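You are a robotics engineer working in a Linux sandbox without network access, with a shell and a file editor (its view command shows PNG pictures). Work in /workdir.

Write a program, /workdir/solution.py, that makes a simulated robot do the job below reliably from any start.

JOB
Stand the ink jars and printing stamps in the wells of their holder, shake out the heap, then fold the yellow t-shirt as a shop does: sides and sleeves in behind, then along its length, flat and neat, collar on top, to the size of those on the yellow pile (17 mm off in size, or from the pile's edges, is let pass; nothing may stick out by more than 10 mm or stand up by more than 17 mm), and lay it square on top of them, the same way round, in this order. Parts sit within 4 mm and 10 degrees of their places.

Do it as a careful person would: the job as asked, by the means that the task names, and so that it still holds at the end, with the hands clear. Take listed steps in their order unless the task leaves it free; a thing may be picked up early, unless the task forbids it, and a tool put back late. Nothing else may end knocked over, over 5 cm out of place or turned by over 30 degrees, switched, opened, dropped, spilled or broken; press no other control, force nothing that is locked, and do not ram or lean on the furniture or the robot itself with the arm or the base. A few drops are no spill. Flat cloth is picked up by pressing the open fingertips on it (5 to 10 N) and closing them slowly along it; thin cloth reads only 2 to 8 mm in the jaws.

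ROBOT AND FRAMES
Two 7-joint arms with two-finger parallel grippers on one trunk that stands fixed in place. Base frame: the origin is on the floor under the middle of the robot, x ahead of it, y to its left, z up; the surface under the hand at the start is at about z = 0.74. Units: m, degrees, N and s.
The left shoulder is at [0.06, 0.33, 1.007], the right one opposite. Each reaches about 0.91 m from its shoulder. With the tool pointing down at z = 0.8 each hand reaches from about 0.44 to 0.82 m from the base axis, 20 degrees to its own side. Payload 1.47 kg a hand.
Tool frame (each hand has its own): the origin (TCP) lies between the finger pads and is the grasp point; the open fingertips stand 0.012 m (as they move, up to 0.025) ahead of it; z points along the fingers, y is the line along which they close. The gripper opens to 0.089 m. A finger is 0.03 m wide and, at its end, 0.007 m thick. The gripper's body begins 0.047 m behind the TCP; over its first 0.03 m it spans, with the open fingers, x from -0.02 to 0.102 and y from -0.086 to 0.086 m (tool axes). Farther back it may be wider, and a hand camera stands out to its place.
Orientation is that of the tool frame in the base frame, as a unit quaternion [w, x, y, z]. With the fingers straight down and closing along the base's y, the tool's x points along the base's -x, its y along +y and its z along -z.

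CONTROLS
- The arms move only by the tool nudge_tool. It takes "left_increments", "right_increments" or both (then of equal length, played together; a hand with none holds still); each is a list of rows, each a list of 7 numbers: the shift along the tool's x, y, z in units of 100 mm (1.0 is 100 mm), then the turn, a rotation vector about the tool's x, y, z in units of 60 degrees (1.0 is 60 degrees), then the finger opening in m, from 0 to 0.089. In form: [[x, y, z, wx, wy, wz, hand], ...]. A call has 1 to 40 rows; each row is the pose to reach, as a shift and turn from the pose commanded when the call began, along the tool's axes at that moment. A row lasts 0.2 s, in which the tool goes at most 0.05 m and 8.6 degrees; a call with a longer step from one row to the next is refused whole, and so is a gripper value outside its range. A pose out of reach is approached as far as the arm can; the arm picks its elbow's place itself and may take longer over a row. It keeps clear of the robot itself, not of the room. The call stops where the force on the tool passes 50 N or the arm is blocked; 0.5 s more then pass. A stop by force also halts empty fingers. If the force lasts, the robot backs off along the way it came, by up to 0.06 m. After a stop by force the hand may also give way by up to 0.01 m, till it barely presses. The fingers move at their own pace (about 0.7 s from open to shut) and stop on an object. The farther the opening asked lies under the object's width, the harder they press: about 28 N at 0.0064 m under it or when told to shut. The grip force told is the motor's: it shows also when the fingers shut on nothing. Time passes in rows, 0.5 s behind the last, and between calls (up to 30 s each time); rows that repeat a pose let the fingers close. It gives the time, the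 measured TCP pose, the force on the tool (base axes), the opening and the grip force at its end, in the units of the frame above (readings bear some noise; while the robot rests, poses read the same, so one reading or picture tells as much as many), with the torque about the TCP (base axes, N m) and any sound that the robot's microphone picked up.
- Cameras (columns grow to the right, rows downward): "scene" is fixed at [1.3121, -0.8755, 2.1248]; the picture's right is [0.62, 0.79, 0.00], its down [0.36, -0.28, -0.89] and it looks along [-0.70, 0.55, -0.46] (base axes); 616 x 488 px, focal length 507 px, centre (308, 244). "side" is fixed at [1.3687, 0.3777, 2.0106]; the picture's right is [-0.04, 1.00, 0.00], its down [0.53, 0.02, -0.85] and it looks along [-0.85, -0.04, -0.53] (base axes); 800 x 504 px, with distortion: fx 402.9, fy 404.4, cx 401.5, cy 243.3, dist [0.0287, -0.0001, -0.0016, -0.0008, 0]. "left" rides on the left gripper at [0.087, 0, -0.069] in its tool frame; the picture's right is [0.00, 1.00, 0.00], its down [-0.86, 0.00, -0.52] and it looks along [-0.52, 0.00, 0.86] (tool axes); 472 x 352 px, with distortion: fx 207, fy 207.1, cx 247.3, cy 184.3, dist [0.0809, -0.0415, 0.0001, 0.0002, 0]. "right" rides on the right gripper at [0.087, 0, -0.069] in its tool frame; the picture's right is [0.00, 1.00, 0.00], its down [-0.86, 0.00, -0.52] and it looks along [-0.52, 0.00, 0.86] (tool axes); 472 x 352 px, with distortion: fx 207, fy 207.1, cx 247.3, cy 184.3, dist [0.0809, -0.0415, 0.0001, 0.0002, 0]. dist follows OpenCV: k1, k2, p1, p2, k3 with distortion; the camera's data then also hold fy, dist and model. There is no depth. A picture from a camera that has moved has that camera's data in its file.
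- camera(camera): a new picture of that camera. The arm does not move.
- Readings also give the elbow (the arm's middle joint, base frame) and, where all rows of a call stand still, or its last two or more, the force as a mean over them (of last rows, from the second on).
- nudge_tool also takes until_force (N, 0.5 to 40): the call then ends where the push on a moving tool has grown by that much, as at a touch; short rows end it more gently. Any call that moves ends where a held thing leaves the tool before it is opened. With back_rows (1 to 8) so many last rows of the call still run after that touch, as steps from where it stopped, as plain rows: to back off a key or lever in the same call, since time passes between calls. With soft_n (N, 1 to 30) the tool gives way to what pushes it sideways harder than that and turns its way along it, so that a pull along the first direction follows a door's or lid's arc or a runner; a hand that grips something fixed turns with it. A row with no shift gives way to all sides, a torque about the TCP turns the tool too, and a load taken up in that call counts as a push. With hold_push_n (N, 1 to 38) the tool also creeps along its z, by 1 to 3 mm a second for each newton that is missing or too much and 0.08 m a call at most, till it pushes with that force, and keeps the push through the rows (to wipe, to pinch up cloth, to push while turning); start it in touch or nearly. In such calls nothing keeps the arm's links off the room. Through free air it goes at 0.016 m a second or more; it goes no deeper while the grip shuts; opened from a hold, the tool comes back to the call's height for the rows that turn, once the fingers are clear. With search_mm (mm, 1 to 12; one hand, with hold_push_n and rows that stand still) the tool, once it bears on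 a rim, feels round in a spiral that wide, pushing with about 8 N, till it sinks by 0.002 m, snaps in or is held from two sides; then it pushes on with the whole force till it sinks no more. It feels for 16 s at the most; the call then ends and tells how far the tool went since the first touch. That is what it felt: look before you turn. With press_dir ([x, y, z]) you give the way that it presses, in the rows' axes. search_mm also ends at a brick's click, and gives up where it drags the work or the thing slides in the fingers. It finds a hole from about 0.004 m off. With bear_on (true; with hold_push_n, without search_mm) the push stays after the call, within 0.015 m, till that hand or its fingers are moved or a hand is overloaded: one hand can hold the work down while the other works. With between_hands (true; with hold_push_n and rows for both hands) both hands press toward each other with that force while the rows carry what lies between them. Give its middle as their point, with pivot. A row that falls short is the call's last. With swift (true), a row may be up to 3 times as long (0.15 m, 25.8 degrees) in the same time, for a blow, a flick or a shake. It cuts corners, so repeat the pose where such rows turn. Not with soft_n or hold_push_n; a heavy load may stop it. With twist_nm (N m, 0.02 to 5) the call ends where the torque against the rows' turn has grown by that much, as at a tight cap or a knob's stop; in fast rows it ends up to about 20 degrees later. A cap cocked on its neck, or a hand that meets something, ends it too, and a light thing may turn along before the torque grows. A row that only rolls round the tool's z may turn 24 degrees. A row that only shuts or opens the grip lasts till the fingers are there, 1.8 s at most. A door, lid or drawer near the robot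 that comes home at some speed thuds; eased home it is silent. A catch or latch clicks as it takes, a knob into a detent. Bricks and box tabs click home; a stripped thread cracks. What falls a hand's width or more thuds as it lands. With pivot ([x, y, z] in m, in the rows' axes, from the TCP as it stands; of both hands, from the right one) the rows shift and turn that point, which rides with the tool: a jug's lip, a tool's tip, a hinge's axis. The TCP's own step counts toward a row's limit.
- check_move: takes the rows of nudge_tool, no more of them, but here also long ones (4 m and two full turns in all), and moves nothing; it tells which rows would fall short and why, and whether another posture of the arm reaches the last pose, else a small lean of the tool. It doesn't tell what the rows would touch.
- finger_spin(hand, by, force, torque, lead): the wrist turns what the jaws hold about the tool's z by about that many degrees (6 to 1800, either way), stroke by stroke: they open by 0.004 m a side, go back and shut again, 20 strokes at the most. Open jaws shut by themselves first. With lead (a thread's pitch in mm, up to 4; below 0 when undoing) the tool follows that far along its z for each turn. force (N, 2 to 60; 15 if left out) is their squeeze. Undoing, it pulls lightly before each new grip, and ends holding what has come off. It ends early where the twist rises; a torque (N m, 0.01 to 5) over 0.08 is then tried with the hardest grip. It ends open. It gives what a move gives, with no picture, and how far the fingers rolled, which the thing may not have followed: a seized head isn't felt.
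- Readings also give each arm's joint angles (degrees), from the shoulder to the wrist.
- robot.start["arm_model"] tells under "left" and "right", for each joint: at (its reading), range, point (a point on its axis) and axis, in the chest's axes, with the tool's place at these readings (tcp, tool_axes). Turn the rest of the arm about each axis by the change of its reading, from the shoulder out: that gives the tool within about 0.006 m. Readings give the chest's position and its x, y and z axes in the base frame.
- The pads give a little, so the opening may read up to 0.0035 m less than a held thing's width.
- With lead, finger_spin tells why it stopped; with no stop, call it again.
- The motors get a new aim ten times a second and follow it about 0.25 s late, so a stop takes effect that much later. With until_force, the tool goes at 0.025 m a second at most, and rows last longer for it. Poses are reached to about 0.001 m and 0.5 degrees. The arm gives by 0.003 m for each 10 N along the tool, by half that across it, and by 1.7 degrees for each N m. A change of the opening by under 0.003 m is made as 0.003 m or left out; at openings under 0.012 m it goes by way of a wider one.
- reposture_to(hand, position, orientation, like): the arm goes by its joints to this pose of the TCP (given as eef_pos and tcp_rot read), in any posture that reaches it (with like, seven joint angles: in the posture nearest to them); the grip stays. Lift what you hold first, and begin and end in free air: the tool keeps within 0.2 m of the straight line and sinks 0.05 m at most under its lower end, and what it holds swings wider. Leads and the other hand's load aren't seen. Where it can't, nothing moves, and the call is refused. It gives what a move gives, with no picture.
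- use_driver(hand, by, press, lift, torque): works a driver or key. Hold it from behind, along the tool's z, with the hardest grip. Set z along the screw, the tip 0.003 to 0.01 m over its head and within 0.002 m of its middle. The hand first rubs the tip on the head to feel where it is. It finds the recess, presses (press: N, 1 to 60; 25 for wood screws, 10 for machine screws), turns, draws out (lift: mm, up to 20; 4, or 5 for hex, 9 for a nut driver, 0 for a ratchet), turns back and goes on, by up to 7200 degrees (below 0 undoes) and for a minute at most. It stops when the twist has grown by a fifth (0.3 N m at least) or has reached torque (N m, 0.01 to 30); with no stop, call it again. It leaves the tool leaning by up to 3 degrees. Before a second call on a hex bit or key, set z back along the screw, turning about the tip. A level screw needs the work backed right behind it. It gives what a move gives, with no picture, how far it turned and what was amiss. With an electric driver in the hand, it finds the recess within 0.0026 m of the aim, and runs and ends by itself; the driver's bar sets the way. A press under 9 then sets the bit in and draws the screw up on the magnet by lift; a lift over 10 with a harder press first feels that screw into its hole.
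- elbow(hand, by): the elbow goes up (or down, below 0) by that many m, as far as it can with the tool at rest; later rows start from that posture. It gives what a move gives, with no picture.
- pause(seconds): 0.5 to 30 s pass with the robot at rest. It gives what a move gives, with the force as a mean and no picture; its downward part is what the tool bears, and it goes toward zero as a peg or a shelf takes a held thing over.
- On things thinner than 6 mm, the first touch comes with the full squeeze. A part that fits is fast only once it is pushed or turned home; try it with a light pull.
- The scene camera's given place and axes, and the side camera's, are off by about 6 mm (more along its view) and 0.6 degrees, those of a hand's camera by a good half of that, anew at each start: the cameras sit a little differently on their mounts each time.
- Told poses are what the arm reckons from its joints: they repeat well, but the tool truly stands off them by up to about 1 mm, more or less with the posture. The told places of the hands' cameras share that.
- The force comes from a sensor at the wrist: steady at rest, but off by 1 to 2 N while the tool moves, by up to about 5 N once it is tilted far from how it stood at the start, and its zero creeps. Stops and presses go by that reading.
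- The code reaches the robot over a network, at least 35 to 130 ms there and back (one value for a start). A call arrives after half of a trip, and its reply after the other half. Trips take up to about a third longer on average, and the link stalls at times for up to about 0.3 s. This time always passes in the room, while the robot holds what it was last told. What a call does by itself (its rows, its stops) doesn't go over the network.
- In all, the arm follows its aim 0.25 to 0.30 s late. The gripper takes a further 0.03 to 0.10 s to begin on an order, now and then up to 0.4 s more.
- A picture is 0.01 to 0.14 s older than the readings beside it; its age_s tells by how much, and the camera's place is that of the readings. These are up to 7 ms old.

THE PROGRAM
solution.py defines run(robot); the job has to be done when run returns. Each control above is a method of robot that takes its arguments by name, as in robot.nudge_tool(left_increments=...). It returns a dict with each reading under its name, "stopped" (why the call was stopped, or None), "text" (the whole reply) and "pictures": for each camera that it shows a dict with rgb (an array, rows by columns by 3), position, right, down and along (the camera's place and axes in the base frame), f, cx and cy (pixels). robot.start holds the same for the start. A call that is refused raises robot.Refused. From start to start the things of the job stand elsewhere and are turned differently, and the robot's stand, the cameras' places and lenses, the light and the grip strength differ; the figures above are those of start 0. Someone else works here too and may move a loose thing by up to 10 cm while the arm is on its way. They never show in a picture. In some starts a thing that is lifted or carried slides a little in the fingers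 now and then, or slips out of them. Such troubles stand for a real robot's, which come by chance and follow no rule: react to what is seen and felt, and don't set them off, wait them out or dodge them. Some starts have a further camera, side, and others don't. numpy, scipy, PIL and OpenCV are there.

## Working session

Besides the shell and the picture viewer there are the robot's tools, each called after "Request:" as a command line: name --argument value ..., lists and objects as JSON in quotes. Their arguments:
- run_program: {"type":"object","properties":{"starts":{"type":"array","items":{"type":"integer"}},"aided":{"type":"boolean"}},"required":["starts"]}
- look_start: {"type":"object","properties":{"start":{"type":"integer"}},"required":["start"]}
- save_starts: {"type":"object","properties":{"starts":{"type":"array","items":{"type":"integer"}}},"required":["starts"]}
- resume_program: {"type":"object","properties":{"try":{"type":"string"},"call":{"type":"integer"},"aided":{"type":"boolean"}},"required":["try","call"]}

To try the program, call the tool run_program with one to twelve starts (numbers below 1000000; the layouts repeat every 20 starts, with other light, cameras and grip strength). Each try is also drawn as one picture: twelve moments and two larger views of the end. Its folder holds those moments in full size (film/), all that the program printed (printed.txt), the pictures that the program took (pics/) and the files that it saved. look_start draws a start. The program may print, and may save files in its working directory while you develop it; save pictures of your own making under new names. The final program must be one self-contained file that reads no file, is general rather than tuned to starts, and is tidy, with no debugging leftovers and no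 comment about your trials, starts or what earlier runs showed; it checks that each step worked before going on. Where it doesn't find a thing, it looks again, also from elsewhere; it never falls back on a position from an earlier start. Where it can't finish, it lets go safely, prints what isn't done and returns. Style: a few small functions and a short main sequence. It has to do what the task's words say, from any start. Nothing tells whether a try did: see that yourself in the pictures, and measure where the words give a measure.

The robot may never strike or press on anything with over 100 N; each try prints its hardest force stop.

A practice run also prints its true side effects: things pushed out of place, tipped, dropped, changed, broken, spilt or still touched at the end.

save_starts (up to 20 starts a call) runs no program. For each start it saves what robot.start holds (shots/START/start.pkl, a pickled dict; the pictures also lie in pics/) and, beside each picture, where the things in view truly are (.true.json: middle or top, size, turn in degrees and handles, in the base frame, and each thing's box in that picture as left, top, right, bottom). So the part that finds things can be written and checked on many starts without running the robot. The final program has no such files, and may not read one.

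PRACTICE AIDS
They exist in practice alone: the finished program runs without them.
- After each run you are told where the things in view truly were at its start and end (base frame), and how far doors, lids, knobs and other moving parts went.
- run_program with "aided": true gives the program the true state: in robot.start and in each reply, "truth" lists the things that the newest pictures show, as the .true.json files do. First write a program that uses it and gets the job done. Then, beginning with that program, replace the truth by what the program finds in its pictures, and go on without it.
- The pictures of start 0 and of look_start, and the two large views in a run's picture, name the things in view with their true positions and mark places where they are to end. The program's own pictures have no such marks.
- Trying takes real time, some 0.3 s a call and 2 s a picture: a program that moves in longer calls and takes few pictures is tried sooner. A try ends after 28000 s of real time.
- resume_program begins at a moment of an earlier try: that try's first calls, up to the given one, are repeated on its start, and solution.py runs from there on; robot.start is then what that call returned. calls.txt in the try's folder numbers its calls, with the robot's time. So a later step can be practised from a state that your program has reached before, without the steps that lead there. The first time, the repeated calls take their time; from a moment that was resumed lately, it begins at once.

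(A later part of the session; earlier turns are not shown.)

```bash
cd /workdir; python3 -c "
import pickle,json,glob
for i in range(20):
    s=pickle.load(open(f'shots/{i}/start.pkl','rb'))
    print('---',i,list(s['pictures']),s['left_eef_pos'],s['right_eef_pos'],s['chest position'])
    seen={}
    for f in glob.glob(f'shots/{i}/pics/*.true.json'):
        d=json.load(open(f))
        L=d if isinstance(d,list) else d.get('things',d)
        for t in L:
            t=dict(t); t.pop('box',None)
            seen[json.dumps(t)]=1
    for k in sorted(seen): print(k)
" | head -150
```

```text
--- 0 ['scene', 'right', 'left', 'side'] [0.4272, 0.3459, 1.0506] [0.3887, -0.0473, 1.0818] [-0.0001, 0.0, 1.0068]
{"name": "fabric ink jar", "centre": [0.315, 0.128, 0.775], "size": [0.045, 0.045, 0.06], "yaw": -90.0, "tilt": 0, "foot_top_z": [0.745, 0.805]}
{"name": "fabric ink jar", "centre": [0.383, 0.14, 0.775], "size": [0.045, 0.045, 0.06], "yaw": -90.0, "tilt": 0, "foot_top_z": [0.745, 0.805]}
{"name": "fabric ink jar", "centre": [0.451, 0.128, 0.775], "size": [0.045, 0.045, 0.06], "yaw": -90.0, "tilt": 0, "foot_top_z": [0.745, 0.805]}
{"name": "ink board", "centre": [0.44, 0.188, 0.748], "size": [0.19, 0.34, 0.017], "yaw": -90.0, "tilt": 0, "foot_top_z": [0.74, 0.757]}
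{"name": "ink holder", "centre": [0.44, 0.246, 0.757], "size": [0.066, 0.3, 0.024], "yaw": -90.0, "tilt": 0, "foot_top_z": [0.745, 0.769]}
{"name": "printing stamp", "centre": [0.516, 0.133, 0.767], "size": [0.041, 0.041, 0.044], "yaw": -90.0, "tilt": 0, "foot_top_z": [0.745, 0.789]}
{"name": "printing stamp", "centre": [0.572, 0.133, 0.767], "size": [0.041, 0.041, 0.044], "yaw": -90.0, "tilt": 0, "foot_top_z": [0.745, 0.789]}
{"name": "yellow t-shirt", "centre": [0.323, -0.133, 0.772], "corners": [[0.37, -0.25, 0.748], [0.421, -0.177, 0.742], [0.252, -0.033, 0.744], [0.222, -0.082, 0.744]], "top_z": 0.851, "own_corners": [[0.244, -0.138, 0.741], [0.316, -0.129, 0.741], [0.372, -0.231, 0.741], [0.268, -0.056, 0.741]], "lies_open": 0.21, "neck": [0.407, -0.155, 0.745]}
--- 1 ['scene', 'right', 'left', 'side'] [0.3753, 0.2706, 1.0931] [0.3888, -0.048, 1.0656] [-0.0001, -0.0, 1.0072]
{"name": "fabric ink jar", "centre": [0.315, 0.128, 0.775], "size": [0.045, 0.045, 0.06], "yaw": -90.0, "tilt": 0, "foot_top_z": [0.745, 0.805]}
{"name": "fabric ink jar", "centre": [0.383, 0.14, 0.775], "size": [0.045, 0.045, 0.06], "yaw": -90.0, "tilt": 0, "foot_top_z": [0.745, 0.805]}
{"name": "fabric ink jar", "centre": [0.451, 0.128, 0.775], "size": [0.045, 0.045, 0.06], "yaw": -90.0, "tilt": 0, "foot_top_z": [0.745, 0.805]}
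{"name": "ink board", "centre": [0.44, 0.188, 0.748], "size": [0.19, 0.34, 0.017], "yaw": -90.0, "tilt": 0, "foot_top_z": [0.74, 0.757]}
{"name": "ink holder", "centre": [0.44, 0.246, 0.757], "size": [0.066, 0.3, 0.024], "yaw": -90.0, "tilt": 0, "foot_top_z": [0.745, 0.769]}
{"name": "printing stamp", "centre": [0.516, 0.133, 0.767], "size": [0.041, 0.041, 0.044], "yaw": -90.0, "tilt": 0, "foot_top_z": [0.745, 0.789]}
{"name": "printing stamp", "centre": [0.572, 0.133, 0.767], "size": [0.041, 0.041, 0.044], "yaw": -90.0, "tilt": 0, "foot_top_z": [0.745, 0.789]}
{"name": "yellow t-shirt", "centre": [0.323, -0.133, 0.772], "corners": [[0.37, -0.25, 0.748], [0.421, -0.177, 0.742], [0.252, -0.033, 0.744], [0.222, -0.082, 0.744]], "top_z": 0.851, "own_corners": [[0.244, -0.138, 0.741], [0.316, -0.129, 0.741], [0.372, -0.231, 0.741], [0.268, -0.056, 0.741]], "lies_open": 0.21, "neck": [0.407, -0.155, 0.745]}
--- 2 ['scene', 'right', 'left', 'side'] [0.4324, 0.3128, 1.0249] [0.3826, -0.0838, 1.0981] [0.0001, -0.0001, 1.007]
{"name": "fabric ink jar", "centre": [0.315, 0.128, 0.775], "size": [0.045, 0.045, 0.06], "yaw": -90.0, "tilt": 0, "foot_top_z": [0.745, 0.805]}
{"name": "fabric ink jar", "centre": [0.383, 0.14, 0.775], "size": [0.045, 0.045, 0.06], "yaw": -90.0, "tilt": 0, "foot_top_z": [0.745, 0.805]}
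{"name": "fabric ink jar", "centre": [0.451, 0.128, 0.775], "size": [0.045, 0.045, 0.06], "yaw": -90.0, "tilt": 0, "foot_top_z": [0.745, 0.805]}
{"name": "ink board", "centre": [0.44, 0.188, 0.748], "size": [0.19, 0.34, 0.017], "yaw": -90.0, "tilt": 0, "foot_top_z": [0.74, 0.757]}
{"name": "ink holder", "centre": [0.44, 0.246, 0.757], "size": [0.066, 0.3, 0.024], "yaw": -90.0, "tilt": 0, "foot_top_z": [0.745, 0.769]}
{"name": "printing stamp", "centre": [0.516, 0.133, 0.767], "size": [0.041, 0.041, 0.044], "yaw": -90.0, "tilt": 0, "foot_top_z": [0.745, 0.789]}
{"name": "printing stamp", "centre": [0.572, 0.133, 0.767], "size": [0.041, 0.041, 0.044], "yaw": -90.0, "tilt": 0, "foot_top_z": [0.745, 0.789]}
{"name": "yellow t-shirt", "centre": [0.317, -0.151, 0.772], "corners": [[0.387, -0.251, 0.744], [0.418, -0.203, 0.744], [0.269, -0.034, 0.748], [0.218, -0.107, 0.742]], "top_z": 0.851, "own_corners": [[0.396, -0.147, 0.741], [0.324, -0.156, 0.741], [0.268, -0.053, 0.741], [0.372, -0.228, 0.741]], "lies_open": 0.21, "neck": [0.233, -0.129, 0.745]}
--- 3 ['scene', 'right', 'left', 'side'] [0.3425, 0.1897, 1.1128] [0.457, -0.0744, 1.0058] [0.0002, -0.0, 1.0071]
{"name": "fabric ink jar", "centre": [0.315, 0.128, 0.775], "size": [0.045, 0.045, 0.06], "yaw": -90.0, "tilt": 0, "foot_top_z": [0.745, 0.805]}
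{"name": "fabric ink jar", "centre": [0.383, 0.14, 0.775], "size": [0.045, 0.045, 0.06], "yaw": -90.0, "tilt": 0, "foot_top_z": [0.745, 0.805]}
{"name": "fabric ink jar", "centre": [0.451, 0.128, 0.775], "size": [0.045, 0.045, 0.06], "yaw": -90.0, "tilt": 0, "foot_top_z": [0.745, 0.805]}
{"name": "ink board", "centre": [0.44, 0.188, 0.748], "size": [0.19, 0.34, 0.017], "yaw": -90.0, "tilt": 0, "foot_top_z": [0.74, 0.757]}
{"name": "ink holder", "centre": [0.44, 0.246, 0.757], "size": [0.066, 0.3, 0.024], "yaw": -90.0, "tilt": 0, "foot_top_z": [0.745, 0.769]}
{"name": "printing stamp", "centre": [0.516, 0.133, 0.767], "size": [0.041, 0.041, 0.044], "yaw": -90.0, "tilt": 0, "foot_top_z": [0.745, 0.789]}
{"name": "printing stamp", "centre": [0.572, 0.133, 0.767], "size": [0.041, 0.041, 0.044], "yaw": -90.0, "tilt": 0, "foot_top_z": [0.745, 0.789]}
{"name": "yellow t-shirt", "centre": [0.323, -0.133, 0.772], "corners": [[0.37, -0.25, 0.748], [0.421, -0.177, 0.742], [0.252, -0.033, 0.744], [0.222, -0.082, 0.744]], "top_z": 0.851, "own_corners": [[0.244, -0.138, 0.741], [0.316, -0.129, 0.741], [0.372, -0.231, 0.741], [0.268, -0.056, 0.741]], "lies_open": 0.21, "neck": [0.407, -0.155, 0.745]}
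--- 4 ['scene', 'right', 'left', 'side'] [0.4372, 0.3073, 1.0185] [0.373, -0.1181, 1.0907] [-0.0002, -0.0002, 1.0069]
{"name": "fabric ink jar", "centre": [0.315, 0.128, 0.775], "size": [0.045, 0.045, 0.06], "yaw": -90.0, "tilt": 0, "foot_top_z": [0.745, 0.805]}
{"name": "fabric ink jar", "centre": [0.383, 0.14, 0.775], "size": [0.045, 0.045, 0.06], "yaw": -90.0, "tilt": 0, "foot_top_z": [0.745, 0.805]}
{"name": "fabric ink jar", "centre": [0.451, 0.128, 0.775], "size": [0.045, 0.045, 0.06], "yaw": -90.0, "tilt": 0, "foot_top_z": [0.745, 0.805]}
{"name": "ink board", "centre": [0.44, 0.188, 0.748], "size": [0.19, 0.34, 0.017], "yaw": -90.0, "tilt": 0, "foot_top_z": [0.74, 0.757]}
{"name": "ink holder", "centre": [0.44, 0.246, 0.757], "size": [0.066, 0.3, 0.024], "yaw": -90.0, "tilt": 0, "foot_top_z": [0.745, 0.769]}
{"name": "printing stamp", "centre": [0.516, 0.133, 0.767], "size": [0.041, 0.041, 0.044], "yaw": -90.0, "tilt": 0, "foot_top_z": [0.745, 0.789]}
{"name": "printing stamp", "centre": [0.572, 0.133, 0.767], "size": [0.041, 0.041, 0.044], "yaw": -90.0, "tilt": 0, "foot_top_z": [0.745, 0.789]}
{"name": "yellow t-shirt", "centre": [0.317, -0.151, 0.772], "corners": [[0.387, -0.251, 0.744], [0.418, -0.203, 0.744], [0.269, -0.034, 0.748], [0.218, -0.107, 0.742]], "top_z": 0.851, "own_corners": [[0.396, -0.147, 0.741], [0.324, -0.156, 0.741], [0.268, -0.053, 0.741], [0.372, -0.228, 0.741]], "lies_open": 0.21, "neck": [0.233, -0.129, 0.745]}
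--- 5 ['scene', 'right', 'left', 'side'] [0.4728, 0.2741, 1.005] [0.4579, -0.0656, 1.0107] [0.0002, 0.0001, 1.0069]
{"name": "fabric ink jar", "centre": [0.315, 0.128, 0.775], "size": [0.045, 0.045, 0.06], "yaw": -90.0, "tilt": 0, "foot_top_z": [0.745, 0.805]}
{"name": "fabric ink jar", "centre": [0.383, 0.14, 0.775], "size": [0.045, 0.045, 0.06], "yaw": -90.0, "tilt": 0, "foot_top_z": [0.745, 0.805]}
{"name": "fabric ink jar", "centre": [0.451, 0.128, 0.775], "size": [0.045, 0.045, 0.06], "yaw": -90.0, "tilt": 0, "foot_top_z": [0.745, 0.805]}
{"name": "ink board", "centre": [0.44, 0.188, 0.748], "size": [0.19, 0.34, 0.017], "yaw": -90.0, "tilt": 0, "foot_top_z": [0.74, 0.757]}
{"name": "ink holder", "centre": [0.44, 0.246, 0.757], "size": [0.066, 0.3, 0.024], "yaw": -90.0, "tilt": 0, "foot_top_z": [0.745, 0.769]}
{"name": "printing stamp", "centre": [0.516, 0.133, 0.767], "size": [0.041, 0.041, 0.044], "yaw": -90.0, "tilt": 0, "foot_top_z": [0.745, 0.789]}
{"name": "printing stamp", "centre": [0.572, 0.133, 0.767], "size": [0.041, 0.041, 0.044], "yaw": -90.0, "tilt": 0, "foot_top_z": [0.745, 0.789]}
{"name": "yellow t-shirt", "centre": [0.323, -0.133, 0.772], "corners": [[0.37, -0.25, 0.748], [0.421, -0.177, 0.742], [0.252, -0.033, 0.744], [0.222, -0.082, 0.744]], "top_z": 0.851, "own_corners": [[0.244, -0.138, 0.741], [0.316, -0.129, 0.741], [0.372, -0.231, 0.741], [0.268, -0.056, 0.741]], "lies_open": 0.21, "neck": [0.407, -0.155, 0.745]}
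--- 6 ['scene', 'right', 'left', 'side'] [0.4703, 0.3398, 1.0068] [0.383, -0.0816, 1.0662] [0.0001, -0.0001, 1.0069]
{"name": "fabric ink jar", "centre": [0.315, 0.128, 0.775], "size": [0.045, 0.045, 0.06], "yaw": -90.0, "tilt": 0, "foot_top_z": [0.745, 0.805]}
{"name": "fabric ink jar", "centre": [0.383, 0.14, 0.775], "size": [0.045, 0.045, 0.06], "yaw": -90.0, "tilt": 0, "foot_top_z": [0.745, 0.805]}
{"name": "fabric ink jar", "centre": [0.451, 0.128, 0.775], "size": [0.045, 0.045, 0.06], "yaw": -90.0, "tilt": 0, "foot_top_z": [0.745, 0.805]}
{"name": "ink board", "centre": [0.44, 0.188, 0.748], "size": [0.19, 0.34, 0.017], "yaw": -90.0, "tilt": 0, "foot_top_z": [0.74, 0.757]}
{"name": "ink holder", "centre": [0.44, 0.246, 0.757], "size": [0.066, 0.3, 0.024], "yaw": -90.0, "tilt": 0, "foot_top_z": [0.745, 0.769]}
{"name": "printing stamp", "centre": [0.516, 0.133, 0.767], "size": [0.041, 0.041, 0.044], "yaw": -90.0, "tilt": 0, "foot_top_z": [0.745, 0.789]}
{"name": "printing stamp", "centre": [0.572, 0.133, 0.767], "size": [0.041, 0.041, 0.044], "yaw": -90.0, "tilt": 0, "foot_top_z": [0.745, 0.789]}
{"name": "yellow t-shirt", "centre": [0.323, -0.133, 0.772], "corners": [[0.37, -0.25, 0.748], [0.421, -0.177, 0.742], [0.252, -0.033, 0.744], [0.222, -0.082, 0.744]], "top_z": 0.851, "own_corners": [[0.244, -0.138, 0.741], [0.316, -0.129, 0.741], [0.372, -0.231, 0.741], [0.268, -0.056, 0.741]], "lies_open": 0.21, "neck": [0.407, -0.155, 0.745]}
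--- 7 ['scene', 'right', 'left', 'side'] [0.3971, 0.2377, 1.0813] [0.4532, -0.0967, 1.0507] [0.0, 0.0001, 1.0071]
{"name": "fabric ink jar", "centre": [0.315, 0.128, 0.775], "size": [0.045, 0.045, 0.06], "yaw": -90.0, "tilt": 0, "foot_top_z": [0.745, 0.805]}
{"name": "fabric ink jar", "centre": [0.383, 0.14, 0.775], "size": [0.045, 0.045, 0.06], "yaw": -90.0, "tilt": 0, "foot_top_z": [0.745, 0.805]}
{"name": "fabric ink jar", "centre": [0.451, 0.128, 0.775], "size": [0.045, 0.045, 0.06], "yaw": -90.0, "tilt": 0, "foot_top_z": [0.745, 0.805]}
{"name": "ink board", "centre": [0.44, 0.188, 0.748], "size": [0.19, 0.34, 0.017], "yaw": -90.0, "tilt": 0, "foot_top_z": [0.74, 0.757]}
{"name": "ink holder", "centre": [0.44, 0.246, 0.757], "size": [0.066, 0.3, 0.024], "yaw": -90.0, "tilt": 0, "foot_top_z": [0.745, 0.769]}
{"name": "printing stamp", "centre": [0.516, 0.133, 0.767], "size": [0.041, 0.041, 0.044], "yaw": -90.0, "tilt": 0, "foot_top_z": [0.745, 0.789]}
{"name": "printing stamp", "centre": [0.572, 0.133, 0.767], "size": [0.041, 0.041, 0.044], "yaw": -90.0, "tilt": 0, "foot_top_z": [0.745, 0.789]}
{"name": "yellow t-shirt", "centre": [0.317, -0.151, 0.772], "corners": [[0.387, -0.251, 0.744], [0.418, -0.203, 0.744], [0.269, -0.034, 0.748], [0.218, -0.107, 0.742]], "top_z": 0.851, "own_corners": [[0.396, -0.147, 0.741], [0.324, -0.156, 0.741], [0.268, -0.053, 0.741], [0.372, -0.228, 0.741]], "lies_open": 0.21, "neck": [0.233, -0.129, 0.745]}
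--- 8 ['scene', 'right', 'left', 'side'] [0.365, 0.2848, 1.0957] [0.3815, -0.0889, 1.0828] [-0.0001, 0.0001, 1.0071]
{"name": "fabric ink jar", "centre": [0.315, 0.128, 0.775], "size": [0.045, 0.045, 0.06], "yaw": -90.0, "tilt": 0, "foot_top_z": [0.745, 0.805]}
{"name": "fabric ink jar", "centre": [0.383, 0.14, 0.775], "size": [0.045, 0.045, 0.06], "yaw": -90.0, "tilt": 0, "foot_top_z": [0.745, 0.805]}
{"name": "fabric ink jar", "centre": [0.451, 0.128, 0.775], "size": [0.045, 0.045, 0.06], "yaw": -90.0, "tilt": 0, "foot_top_z": [0.745, 0.805]}
{"name": "ink board", "centre": [0.44, 0.188, 0.748], "size": [0.19, 0.34, 0.017], "yaw": -90.0, "tilt": 0, "foot_top_z": [0.74, 0.757]}
{"name": "ink holder", "centre": [0.44, 0.246, 0.757], "size": [0.066, 0.3, 0.024], "yaw": -90.0, "tilt": 0, "foot_top_z": [0.745, 0.769]}
{"name": "printing stamp", "centre": [0.516, 0.133, 0.767], "size": [0.041, 0.041, 0.044], "yaw": -90.0, "tilt": 0, "foot_top_z": [0.745, 0.789]}
{"name": "printing stamp", "centre": [0.572, 0.133, 0.767], "size": [0.041, 0.041, 0.044], "yaw": -90.0, "tilt": 0, "foot_top_z": [0.745, 0.789]}
{"name": "yellow t-shirt", "centre": [0.317, -0.151, 0.772], "corners": [[0.388, -0.251, 0.744], [0.418, -0.202, 0.744], [0.269, -0.034, 0.748], [0.219, -0.107, 0.742]], "top_z": 0.851, "own_corners": [[0.396, -0.147, 0.741], [0.324, -0.156, 0.741], [0.268, -0.053, 0.741], [0.372, -0.228, 0.741]], "lies_open": 0.21, "neck": [0.233, -0.129, 0.745]}
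--- 9 ['scene', 'right', 'left', 'side'] [0.3451, 0.1845, 1.1077] [0.3825, -0.0853, 1.0711] [0.0, 0.0001, 1.0068]
{"name": "fabric ink jar", "centre": [0.315, 0.128, 0.775], "size": [0.045, 0.045, 0.06], "yaw": -90.0, "tilt": 0, "foot_top_z": [0.745, 0.805]}
{"name": "fabric ink jar", "centre": [0.383, 0.14, 0.775], "size": [0.045, 0.045, 0.06], "yaw": -90.0, "tilt": 0, "foot_top_z": [0.745, 0.805]}
{"name": "fabric ink jar", "centre": [0.451, 0.128, 0.775], "size": [0.045, 0.045, 0.06], "yaw": -90.0, "tilt": 0, "foot_top_z": [0.745, 0.805]}
{"name": "ink board", "centre": [0.44, 0.188, 0.748], "size": [0.19, 0.34, 0.017], "yaw": -90.0, "tilt": 0, "foot_top_z": [0.74, 0.757]}
{"name": "ink holder", "centre": [0.44, 0.246, 0.757], "size": [0.066, 0.3, 0.024], "yaw": -90.0, "tilt": 0, "foot_top_z": [0.745, 0.769]}
{"name": "printing stamp", "centre": [0.516, 0.133, 0.767], "size": [0.041, 0.041, 0.044], "yaw": -90.0, "tilt": 0, "foot_top_z": [0.745, 0.789]}
{"name": "printing stamp", "centre": [0.572, 0.133, 0.767], "size": [0.041, 0.041, 0.044], "yaw": -90.0, "tilt": 0, "foot_top_z": [0.745, 0.789]}
{"name": "yellow t-shirt", "centre": [0.317, -0.151, 0.772], "corners": [[0.388, -0.251, 0.744], [0.418, -0.202, 0.744], [0.269, -0.034, 0.748], [0.219, -0.107, 0.742]], "top_z": 0.851, "own_corners": [[0.396, -0.147, 0.741], [0.324, -0.156, 0.741], [0.268, -0.053, 0.741], [0.372, -0.228, 0.741]], "lies_open": 0.21, "neck": [0.233, -0.129, 0.745]}
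--- 10 ['scene', 'right', 'left', 'side'] [0.4584, 0.3209, 1.0429] [0.4593, -0.057, 1.0356] [-0.0001, -0.0, 1.007]
{"name": "fabric ink jar", "centre": [0.315, 0.128, 0.775], "size": [0.045, 0.045, 0.06], "yaw": -90.0, "tilt": 0, "foot_top_z": [0.745, 0.805]}
{"name": "fabric ink jar", "centre": [0.383, 0.14, 0.775], "size": [0.045, 0.045, 0.06], "yaw": -90.0, "tilt": 0, "foot_top_z": [0.745, 0.805]}
{"name": "fabric ink jar", "centre": [0.451, 0.128, 0.775], "size": [0.045, 0.045, 0.06], "yaw": -90.0, "tilt": 0, "foot_top_z": [0.745, 0.805]}
{"name": "ink board", "centre": [0.44, 0.188, 0.748], "size": [0.19, 0.34, 0.017], "yaw": -90.0, "tilt": 0, "foot_top_z": [0.74, 0.757]}
{"name": "ink holder", "centre": [0.44, 0.246, 0.757], "size": [0.066, 0.3, 0.024], "yaw": -90.0, "tilt": 0, "foot_top_z": [0.745, 0.769]}
{"name": "printing stamp", "centre": [0.516, 0.133, 0.767], "size": [0.041, 0.041, 0.044], "yaw": -90.0, "tilt": 0, "foot_top_z": [0.745, 0.789]}
{"name": "printing stamp", "centre": [0.572, 0.133, 0.767], "size": [0.041, 0.041, 0.044], "yaw": -90.0, "tilt": 0, "foot_top_z": [0.745, 0.789]}
{"name": "yellow t-shirt", "centre": [0.317, -0.151, 0.772], "corners": [[0.387, -0.251, 0.744], [0.418, -0.203, 0.744], [0.269, -0.034, 0.748], [0.218, -0.107, 0.742]], "top_z": 0.851, "own_corners": [[0.396, -0.147, 0.741], [0.324, -0.156, 0.741], [0.268, -0.053, 0.741], [0.372, -0.228, 0.741]], "lies_open": 0.21, "neck": [0.233, -0.129, 0.745]}
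--- 11 ['scene', 'right', 'left', 'side'] [0.4161, 0.2615, 1.0508] [0.4503, -0.1072, 1.0065] [0.0001, -0.0001, 1.0068]
{"name": "fabric ink jar", "centre": [0.315, 0.128, 0.775], "size": [0.045, 0.045, 0.06], "yaw": -90.0, "tilt": 0, "foot_top_z": [0.745, 0.805]}
{"name": "fabric ink jar", "centre": [0.383, 0.14, 0.775], "size": [0.045, 0.045, 0.06], "yaw": -90.0, "tilt": 0, "foot_top_z": [0.745, 0.805]}
{"name": "fabric ink jar", "centre": [0.451, 0.128, 0.775], "size": [0.045, 0.045, 0.06], "yaw": -90.0, "tilt": 0, "foot_top_z": [0.745, 0.805]}
{"name": "ink board", "centre": [0.44, 0.188, 0.748], "size": [0.19, 0.34, 0.017], "yaw": -90.0, "tilt": 0, "foot_top_z": [0.74, 0.757]}
{"name": "ink holder", "centre": [0.44, 0.246, 0.757], "size": [0.066, 0.3, 0.024], "yaw": -90.0, "tilt": 0, "foot_top_z": [0.745, 0.769]}
{"name": "printing stamp", "centre": [0.516, 0.133, 0.767], "size": [0.041, 0.041, 0.044], "yaw": -90.0, "tilt": 0, "foot_top_z": [0.745, 0.789]}
{"name": "printing stamp", "centre": [0.572, 0.133, 0.767], "size": [0.041, 0.041, 0.044], "yaw": -90.0, "tilt": 0, "foot_top_z": [0.745, 0.789]}
{"name": "yellow t-shirt", "centre": [0.323, -0.133, 0.772], "corners": [[0.37, -0.25, 0.748], [0.421, -0.177, 0.742], [0.252, -0.033, 0.744], [0.222, -0.082, 0.744]], "top_z": 0.851, "own_corners": [[0.244, -0.138, 0.741], [0.316, -0.129, 0.741], [0.372, -0.231, 0.741], [0.268, -0.056, 0.741]], "lies_open": 0.21, "neck": [0.407, -0.155, 0.745]}
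--- 12 ['scene', 'right', 'left', 'side'] [0.4084, 0.2162, 1.0573] [0.4466, -0.1217, 1.0129] [-0.0, -0.0001, 1.0071]
{"name": "fabric ink jar", "centre": [0.315, 0.128, 0.775], "size": [0.045, 0.045, 0.06], "yaw": -90.0, "tilt": 0, "foot_top_z": [0.745, 0.805]}
{"name": "fabric ink jar", "centre": [0.383, 0.14, 0.775], "size": [0.045, 0.045, 0.06], "yaw": -90.0, "tilt": 0, "foot_top_z": [0.745, 0.805]}
{"name": "fabric ink jar", "centre": [0.451, 0.128, 0.775], "size": [0.045, 0.045, 0.06], "yaw": -90.0, "tilt": 0, "foot_top_z": [0.745, 0.805]}
{"name": "ink board", "centre": [0.44, 0.188, 0.748], "size": [0.19, 0.34, 0.017], "yaw": -90.0, "tilt": 0, "foot_top_z": [0.74, 0.757]}
{"name": "ink holder", "centre": [0.44, 0.246, 0.757], "size": [0.066, 0.3, 0.024], "yaw": -90.0, "tilt": 0, "foot_top_z": [0.745, 0.769]}
{"name": "printing stamp", "centre": [0.516, 0.133, 0.767], "size": [0.041, 0.041, 0.044], "yaw": -90.0, "tilt": 0, "foot_top_z": [0.745, 0.789]}
{"name": "printing stamp", "centre": [0.572, 0.133, 0.767], "size": [0.041, 0.041, 0.044], "yaw": -90.0, "tilt": 0, "foot_top_z": [0.745, 0.789]}
{"name": "yellow t-shirt", "centre": [0.317, -0.151, 0.772], "corners": [[0.387, -0.251, 0.744], [0.418, -0.203, 0.744], [0.269, -0.034, 0.748], [0.218, -0.107, 0.742]], "top_z": 0.851, "own_corners": [[0.396, -0.147, 0.741], [0.324, -0.156, 0.741], [0.268, -0.053, 0.741], [0.372, -0.228, 0.741]], "lies_open": 0.21, "neck": [0.233, -0.129, 0.745]}
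--- 13 ['scene', 'right', 'left', 'side'] [0.2964, 0.6534, 1.0133] [0.3795, -0.0942, 1.0768] [-0.0001, 0.0001, 1.0071]
{"name": "fabric ink jar", "centre": [0.315, 0.128, 0.775], "size": [0.045, 0.045, 0.06], "yaw": -90.0, "tilt": 0, "foot_top_z": [0.745, 0.805]}
{"name": "fabric ink jar", "centre": [0.383, 0.14, 0.775], "size": [0.045, 0.045, 0.06], "yaw": -90.0, "tilt": 0, "foot_top_z": [0.745, 0.805]}
{"name": "fabric ink jar", "centre": [0.451, 0.128, 0.775], "size": [0.045, 0.045, 0.06], "yaw": -90.0, "tilt": 0, "foot_top_z": [0.745, 0.805]}
{"name": "ink board", "centre": [0.44, 0.188, 0.748], "size": [0.19, 0.34, 0.017], "yaw": -90.0, "tilt": 0, "foot_top_z": [0.74, 0.757]}
{"name": "printing stamp", "centre": [0.516, 0.133, 0.767], "size": [0.041, 0.041, 0.044], "yaw": -90.0, "tilt": 0, "foot_top_z": [0.745, 0.789]}
{"name": "printing stamp", "centre": [0.572, 0.133, 0.767], "size": [0.041, 0.041, 0.044], "yaw": -90.0, "tilt": 0, "foot_top_z": [0.745, 0.789]}
{"name": "yellow t-shirt", "centre": [0.323, -0.133, 0.772], "corners": [[0.37, -0.25, 0.748], [0.421, -0.177, 0.742], [0.252, -0.033, 0.744], [0.222, -0.082, 0.744]], "top_z": 0.851, "own_corners": [[0.244, -0.138, 0.741], [0.316, -0.129, 0.741], [0.372, -0.231, 0.741], [0.268, -0.056, 0.741]], "lies_open": 0.21, "neck": [0.407, -0.155, 0.745]}
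--- 14 ['scene', 'right', 'left', 'side'] [0.4211, 0.3284, 1.0623] [0.4411, -0.1401, 1.0202] [0.0002, 0.0001, 1.007]
{"name": "fabric ink jar", "centre": [0.315, 0.128, 0.775], "size": [0.045, 0.045, 0.06], "yaw": -90.0, "tilt": 0, "foot_top_z": [0.745, 0.805]}
{"name": "fabric ink jar", "centre": [0.383, 0.14, 0.775], "size": [0.045, 0.045, 0.06], "yaw": -90.0, "tilt": 0, "foot_top_z": [0.745, 0.805]}
{"name": "fabric ink jar", "centre": [0.451, 0.128, 0.775], "size": [0.045, 0.045, 0.06], "yaw": -90.0, "tilt": 0, "foot_top_z": [0.745, 0.805]}
{"name": "ink board", "centre": [0.44, 0.188, 0.748], "size": [0.19, 0.34, 0.017], "yaw": -90.0, "tilt": 0, "foot_top_z": [0.74, 0.757]}
{"name": "ink holder", "centre": [0.44, 0.246, 0.757], "size": [0.066, 0.3, 0.024], "yaw": -90.0, "tilt": 0, "foot_top_z": [0.745, 0.769]}
{"name": "printing stamp", "centre": [0.516, 0.133, 0.767], "size": [0.041, 0.041, 0.044], "yaw": -90.0, "tilt": 0, "foot_top_z": [0.745, 0.789]}
{"name": "printing stamp", "centre": [0.572, 0.133, 0.767], "size": [0.041, 0.041, 0.044], "yaw": -90.0, "tilt": 0, "foot_top_z": [0.745, 0.789]}
{"name": "yellow t-shirt", "centre": [0.317, -0.151, 0.772], "corners": [[0.387, -0.251, 0.744], [0.418, -0.203, 0.744], [0.269, -0.034, 0.748], [0.218, -0.107, 0.742]], "top_z": 0.851, "own_corners": [[0.396, -0.147, 0.741], [0.324, -0.156, 0.741], [0.268, -0.053, 0.741], [0.372, -0.228, 0.741]], "lies_open": 0.21, "neck": [0.233, -0.129, 0.745]}
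--- 15 ['scene', 'right', 'left', 'side'] [0.4056, 0.2233, 1.0934] [0.3885, -0.0514, 1.1101] [-0.0, 0.0, 1.0071]
{"name": "fabric ink jar", "centre": [0.315, 0.128, 0.775], "size": [0.045, 0.045, 0.06], "yaw": -90.0, "tilt": 0, "foot_top_z": [0.745, 0.805]}
{"name": "fabric ink jar", "centre": [0.383, 0.14, 0.775], "size": [0.045, 0.045, 0.06], "yaw": -90.0, "tilt": 0, "foot_top_z": [0.745, 0.805]}
{"name": "fabric ink jar", "centre": [0.451, 0.128, 0.775], "size": [0.045, 0.045, 0.06], "yaw": -90.0, "tilt": 0, "foot_top_z": [0.745, 0.805]}
{"name": "ink board", "centre": [0.44, 0.188, 0.748], "size": [0.19, 0.34, 0.017], "yaw": -90.0, "tilt": 0, "foot_top_z": [0.74, 0.757]}
{"name": "ink holder", "centre": [0.44, 0.246, 0.757], "size": [0.066, 0.3, 0.024], "yaw": -90.0, "tilt": 0, "foot_top_z": [0.745, 0.769]}
{"name": "printing stamp", "centre": [0.516, 0.133, 0.767], "size": [0.041, 0.041, 0.044], "yaw": -90.0, "tilt": 0, "foot_top_z": [0.745, 0.789]}
{"name": "printing stamp", "centre": [0.572, 0.133, 0.767], "size": [0.041, 0.041, 0.044], "yaw": -90.0, "tilt": 0, "foot_top_z": [0.745, 0.789]}
{"name": "yellow t-shirt", "centre": [0.317, -0.151, 0.772], "corners": [[0.388, -0.251, 0.744], [0.418, -0.202, 0.744], [0.269, -0.034, 0.748], [0.219, -0.107, 0.742]], "top_z": 0.851, "own_corners": [[0.396, -0.147, 0.741], [0.324, -0.156, 0.741], [0.268, -0.053, 0.741], [0.372, -0.228, 0.741]], "lies_open": 0.21, "neck": [0.233, -0.129, 0.745]}
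--- 16 ['scene', 'right', 'left', 'side'] [0.3864, 0.2549, 1.1124] [0.4462, -0.1247, 1.0184] [-0.0001, -0.0, 1.0068]
{"name": "fabric ink jar", "centre": [0.315, 0.128, 0.775], "size": [0.045, 0.045, 0.06], "yaw": -90.0, "tilt": 0, "foot_top_z": [0.745, 0.805]}
{"name": "fabric ink jar", "centre": [0.383, 0.14, 0.775], "size": [0.045, 0.045, 0.06], "yaw": -90.0, "tilt": 0, "foot_top_z": [0.745, 0.805]}
{"name": "fabric ink jar", "centre": [0.451, 0.128, 0.775], "size": [0.045, 0.045, 0.06], "yaw": -90.0, "tilt": 0, "foot_top_z": [0.745, 0.805]}
{"name": "ink board", "centre": [0.44, 0.188, 0.748], "size": [0.19, 0.34, 0.017], "yaw": -90.0, "tilt": 0, "foot_top_z": [0.74, 0.757]}
{"name": "ink holder", "centre": [0.44, 0.246, 0.757], "size": [0.066, 0.3, 0.024], "yaw": -90.0, "tilt": 0, "foot_top_z": [0.745, 0.769]}
{"name": "printing stamp", "centre": [0.516, 0.133, 0.767], "size": [0.041, 0.041, 0.044], "yaw": -90.0, "tilt": 0, "foot_top_z": [0.745, 0.789]}Exception ignored on flushing sys.stdout:
BrokenPipeError: [Errno 32] Broken pipe
```

```bash
cd /workdir; mkdir -p v; python3 -c "
import pickle,json,glob,numpy as np,cv2
S=[pickle.load(open(f'shots/{i}/start.pkl','rb')) for i in range(20)]
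for i,s in enumerate(S):
    print(i,{c:(p['rgb'].shape[:2],np.round(p['position'],2).tolist(),p['f']) for c,p in s['pictures'].items()})
for cam in ['scene','side','left','right']:
    T=[cv2.resize(s['pictures'][cam]['rgb'],(400,300)) if cam in s['pictures'] else np.zeros((300,400,3),np.uint8) for s in S]
    M=np.vstack([np.hstack(T[r*5:r*5+5]) for r in range(4)])
    cv2.imwrite(f'v/m_{cam}.png',M[...,::-1])
"
```

```text
0 {'scene': ((488, 616), [1.31, -0.88, 2.12], 506.7), 'right': ((352, 472), [0.3, -0.05, 1.15], 207.0), 'left': ((352, 472), [0.34, 0.35, 1.12], 207.0), 'side': ((504, 800), [1.37, 0.38, 2.01], 402.9)}
1 {'scene': ((488, 616), [0.36, -1.4, 2.0], 442.1), 'right': ((352, 472), [0.3, -0.05, 1.14], 207.0), 'left': ((352, 472), [0.29, 0.27, 1.16], 207.0), 'side': ((504, 800), [1.07, -0.53, 2.0], 400.4)}
2 {'scene': ((488, 616), [0.77, -0.47, 1.76], 335.1), 'right': ((352, 472), [0.3, -0.08, 1.17], 207.0), 'left': ((352, 472), [0.35, 0.31, 1.09], 207.0), 'side': ((504, 800), [0.32, -1.5, 1.84], 551.0)}
3 {'scene': ((488, 616), [0.79, -0.32, 1.93], 284.9), 'right': ((352, 472), [0.37, -0.08, 1.08], 207.0), 'left': ((352, 472), [0.26, 0.19, 1.18], 207.0), 'side': ((504, 800), [-0.39, 2.99, 2.22], 362.0)}
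4 {'scene': ((488, 616), [1.02, -1.43, 1.77], 669.4), 'right': ((352, 472), [0.29, -0.12, 1.16], 207.0), 'left': ((352, 472), [0.35, 0.31, 1.09], 207.0), 'side': ((504, 800), [0.47, -0.93, 1.64], 437.7)}
5 {'scene': ((488, 616), [0.31, 2.72, 1.65], 252.1), 'right': ((352, 472), [0.37, -0.07, 1.08], 207.0), 'left': ((352, 472), [0.39, 0.27, 1.07], 207.0), 'side': ((504, 800), [1.64, -0.36, 1.87], 552.1)}
6 {'scene': ((488, 616), [0.78, -0.49, 1.66], 357.7), 'right': ((352, 472), [0.3, -0.08, 1.14], 207.0), 'left': ((352, 472), [0.38, 0.34, 1.08], 207.0), 'side': ((504, 800), [1.42, -0.86, 1.8], 612.7)}
7 {'scene': ((488, 616), [1.08, 0.28, 1.64], 330.6), 'right': ((352, 472), [0.37, -0.1, 1.12], 207.0), 'left': ((352, 472), [0.31, 0.24, 1.15], 207.0), 'side': ((504, 800), [-0.04, -1.37, 1.64], 384.1)}
8 {'scene': ((488, 616), [0.74, -0.56, 1.69], 363.2), 'right': ((352, 472), [0.3, -0.09, 1.15], 207.0), 'left': ((352, 472), [0.28, 0.28, 1.16], 207.0), 'side': ((504, 800), [1.84, 0.27, 1.69], 651.7)}
9 {'scene': ((488, 616), [1.41, 0.22, 1.76], 441.5), 'right': ((352, 472), [0.3, -0.08, 1.14], 207.0), 'left': ((352, 472), [0.26, 0.18, 1.18], 207.0), 'side': ((504, 800), [0.68, -0.65, 1.69], 379.5)}
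10 {'scene': ((488, 616), [0.53, 2.2, 2.19], 254.3), 'right': ((352, 472), [0.37, -0.06, 1.11], 207.0), 'left': ((352, 472), [0.37, 0.32, 1.11], 207.0), 'side': ((504, 800), [1.23, 1.39, 2.33], 462.6)}
11 {'scene': ((488, 616), [1.37, 1.06, 2.09], 421.2), 'right': ((352, 472), [0.36, -0.11, 1.08], 207.0), 'left': ((352, 472), [0.33, 0.26, 1.12], 207.0), 'side': ((504, 800), [1.6, -0.16, 2.22], 467.9)}
12 {'scene': ((488, 616), [0.97, -0.12, 1.61], 318.4), 'right': ((352, 472), [0.36, -0.12, 1.08], 207.0), 'left': ((352, 472), [0.32, 0.22, 1.13], 207.0), 'side': ((504, 800), [0.97, -1.49, 1.74], 689.1)}
13 {'scene': ((488, 616), [0.73, -1.16, 1.64], 525.5), 'right': ((352, 472), [0.29, -0.09, 1.15], 207.0), 'left': ((352, 472), [0.21, 0.65, 1.08], 207.0), 'side': ((504, 800), [1.32, -0.17, 1.64], 468.8)}
14 {'scene': ((488, 616), [0.17, -1.24, 1.53], 320.0), 'right': ((352, 472), [0.35, -0.14, 1.09], 207.0), 'left': ((352, 472), [0.33, 0.33, 1.13], 207.0), 'side': ((504, 800), [1.09, -0.6, 1.84], 447.6)}
15 {'scene': ((488, 616), [0.45, -1.29, 2.13], 463.4), 'right': ((352, 472), [0.3, -0.05, 1.18], 207.0), 'left': ((352, 472), [0.32, 0.22, 1.16], 207.0), 'side': ((504, 800), [0.8, -0.25, 2.01], 267.9)}
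16 {'scene': ((488, 616), [1.43, 0.78, 1.92], 450.0), 'right': ((352, 472), [0.36, -0.12, 1.09], 207.0), 'left': ((352, 472), [0.3, 0.25, 1.18], 207.0), 'side': ((504, 800), [1.22, 1.9, 1.91], 445.0)}
17 {'scene': ((488, 616), [0.44, -0.94, 1.71], 379.6), 'right': ((352, 472), [0.3, -0.05, 1.14], 207.0), 'left': ((352, 472), [0.39, 0.26, 1.08], 207.0), 'side': ((504, 800), [0.96, -0.07, 1.71], 307.5)}
18 {'scene': ((488, 616), [0.55, -0.82, 1.69], 392.7), 'right': ((352, 472), [0.29, -0.09, 1.16], 207.0), 'left': ((352, 472), [0.44, 0.27, 1.08], 207.0), 'side': ((504, 800), [1.32, -0.01, 1.88], 409.2)}
19 {'scene': ((488, 616), [0.59, -0.81, 1.54], 428.7), 'right': ((352, 472), [0.29, -0.11, 1.16], 207.0), 'left': ((352, 472), [0.3, 0.25, 1.18], 207.0), 'side': ((504, 800), [1.05, 0.1, 1.54], 350.0)}
```

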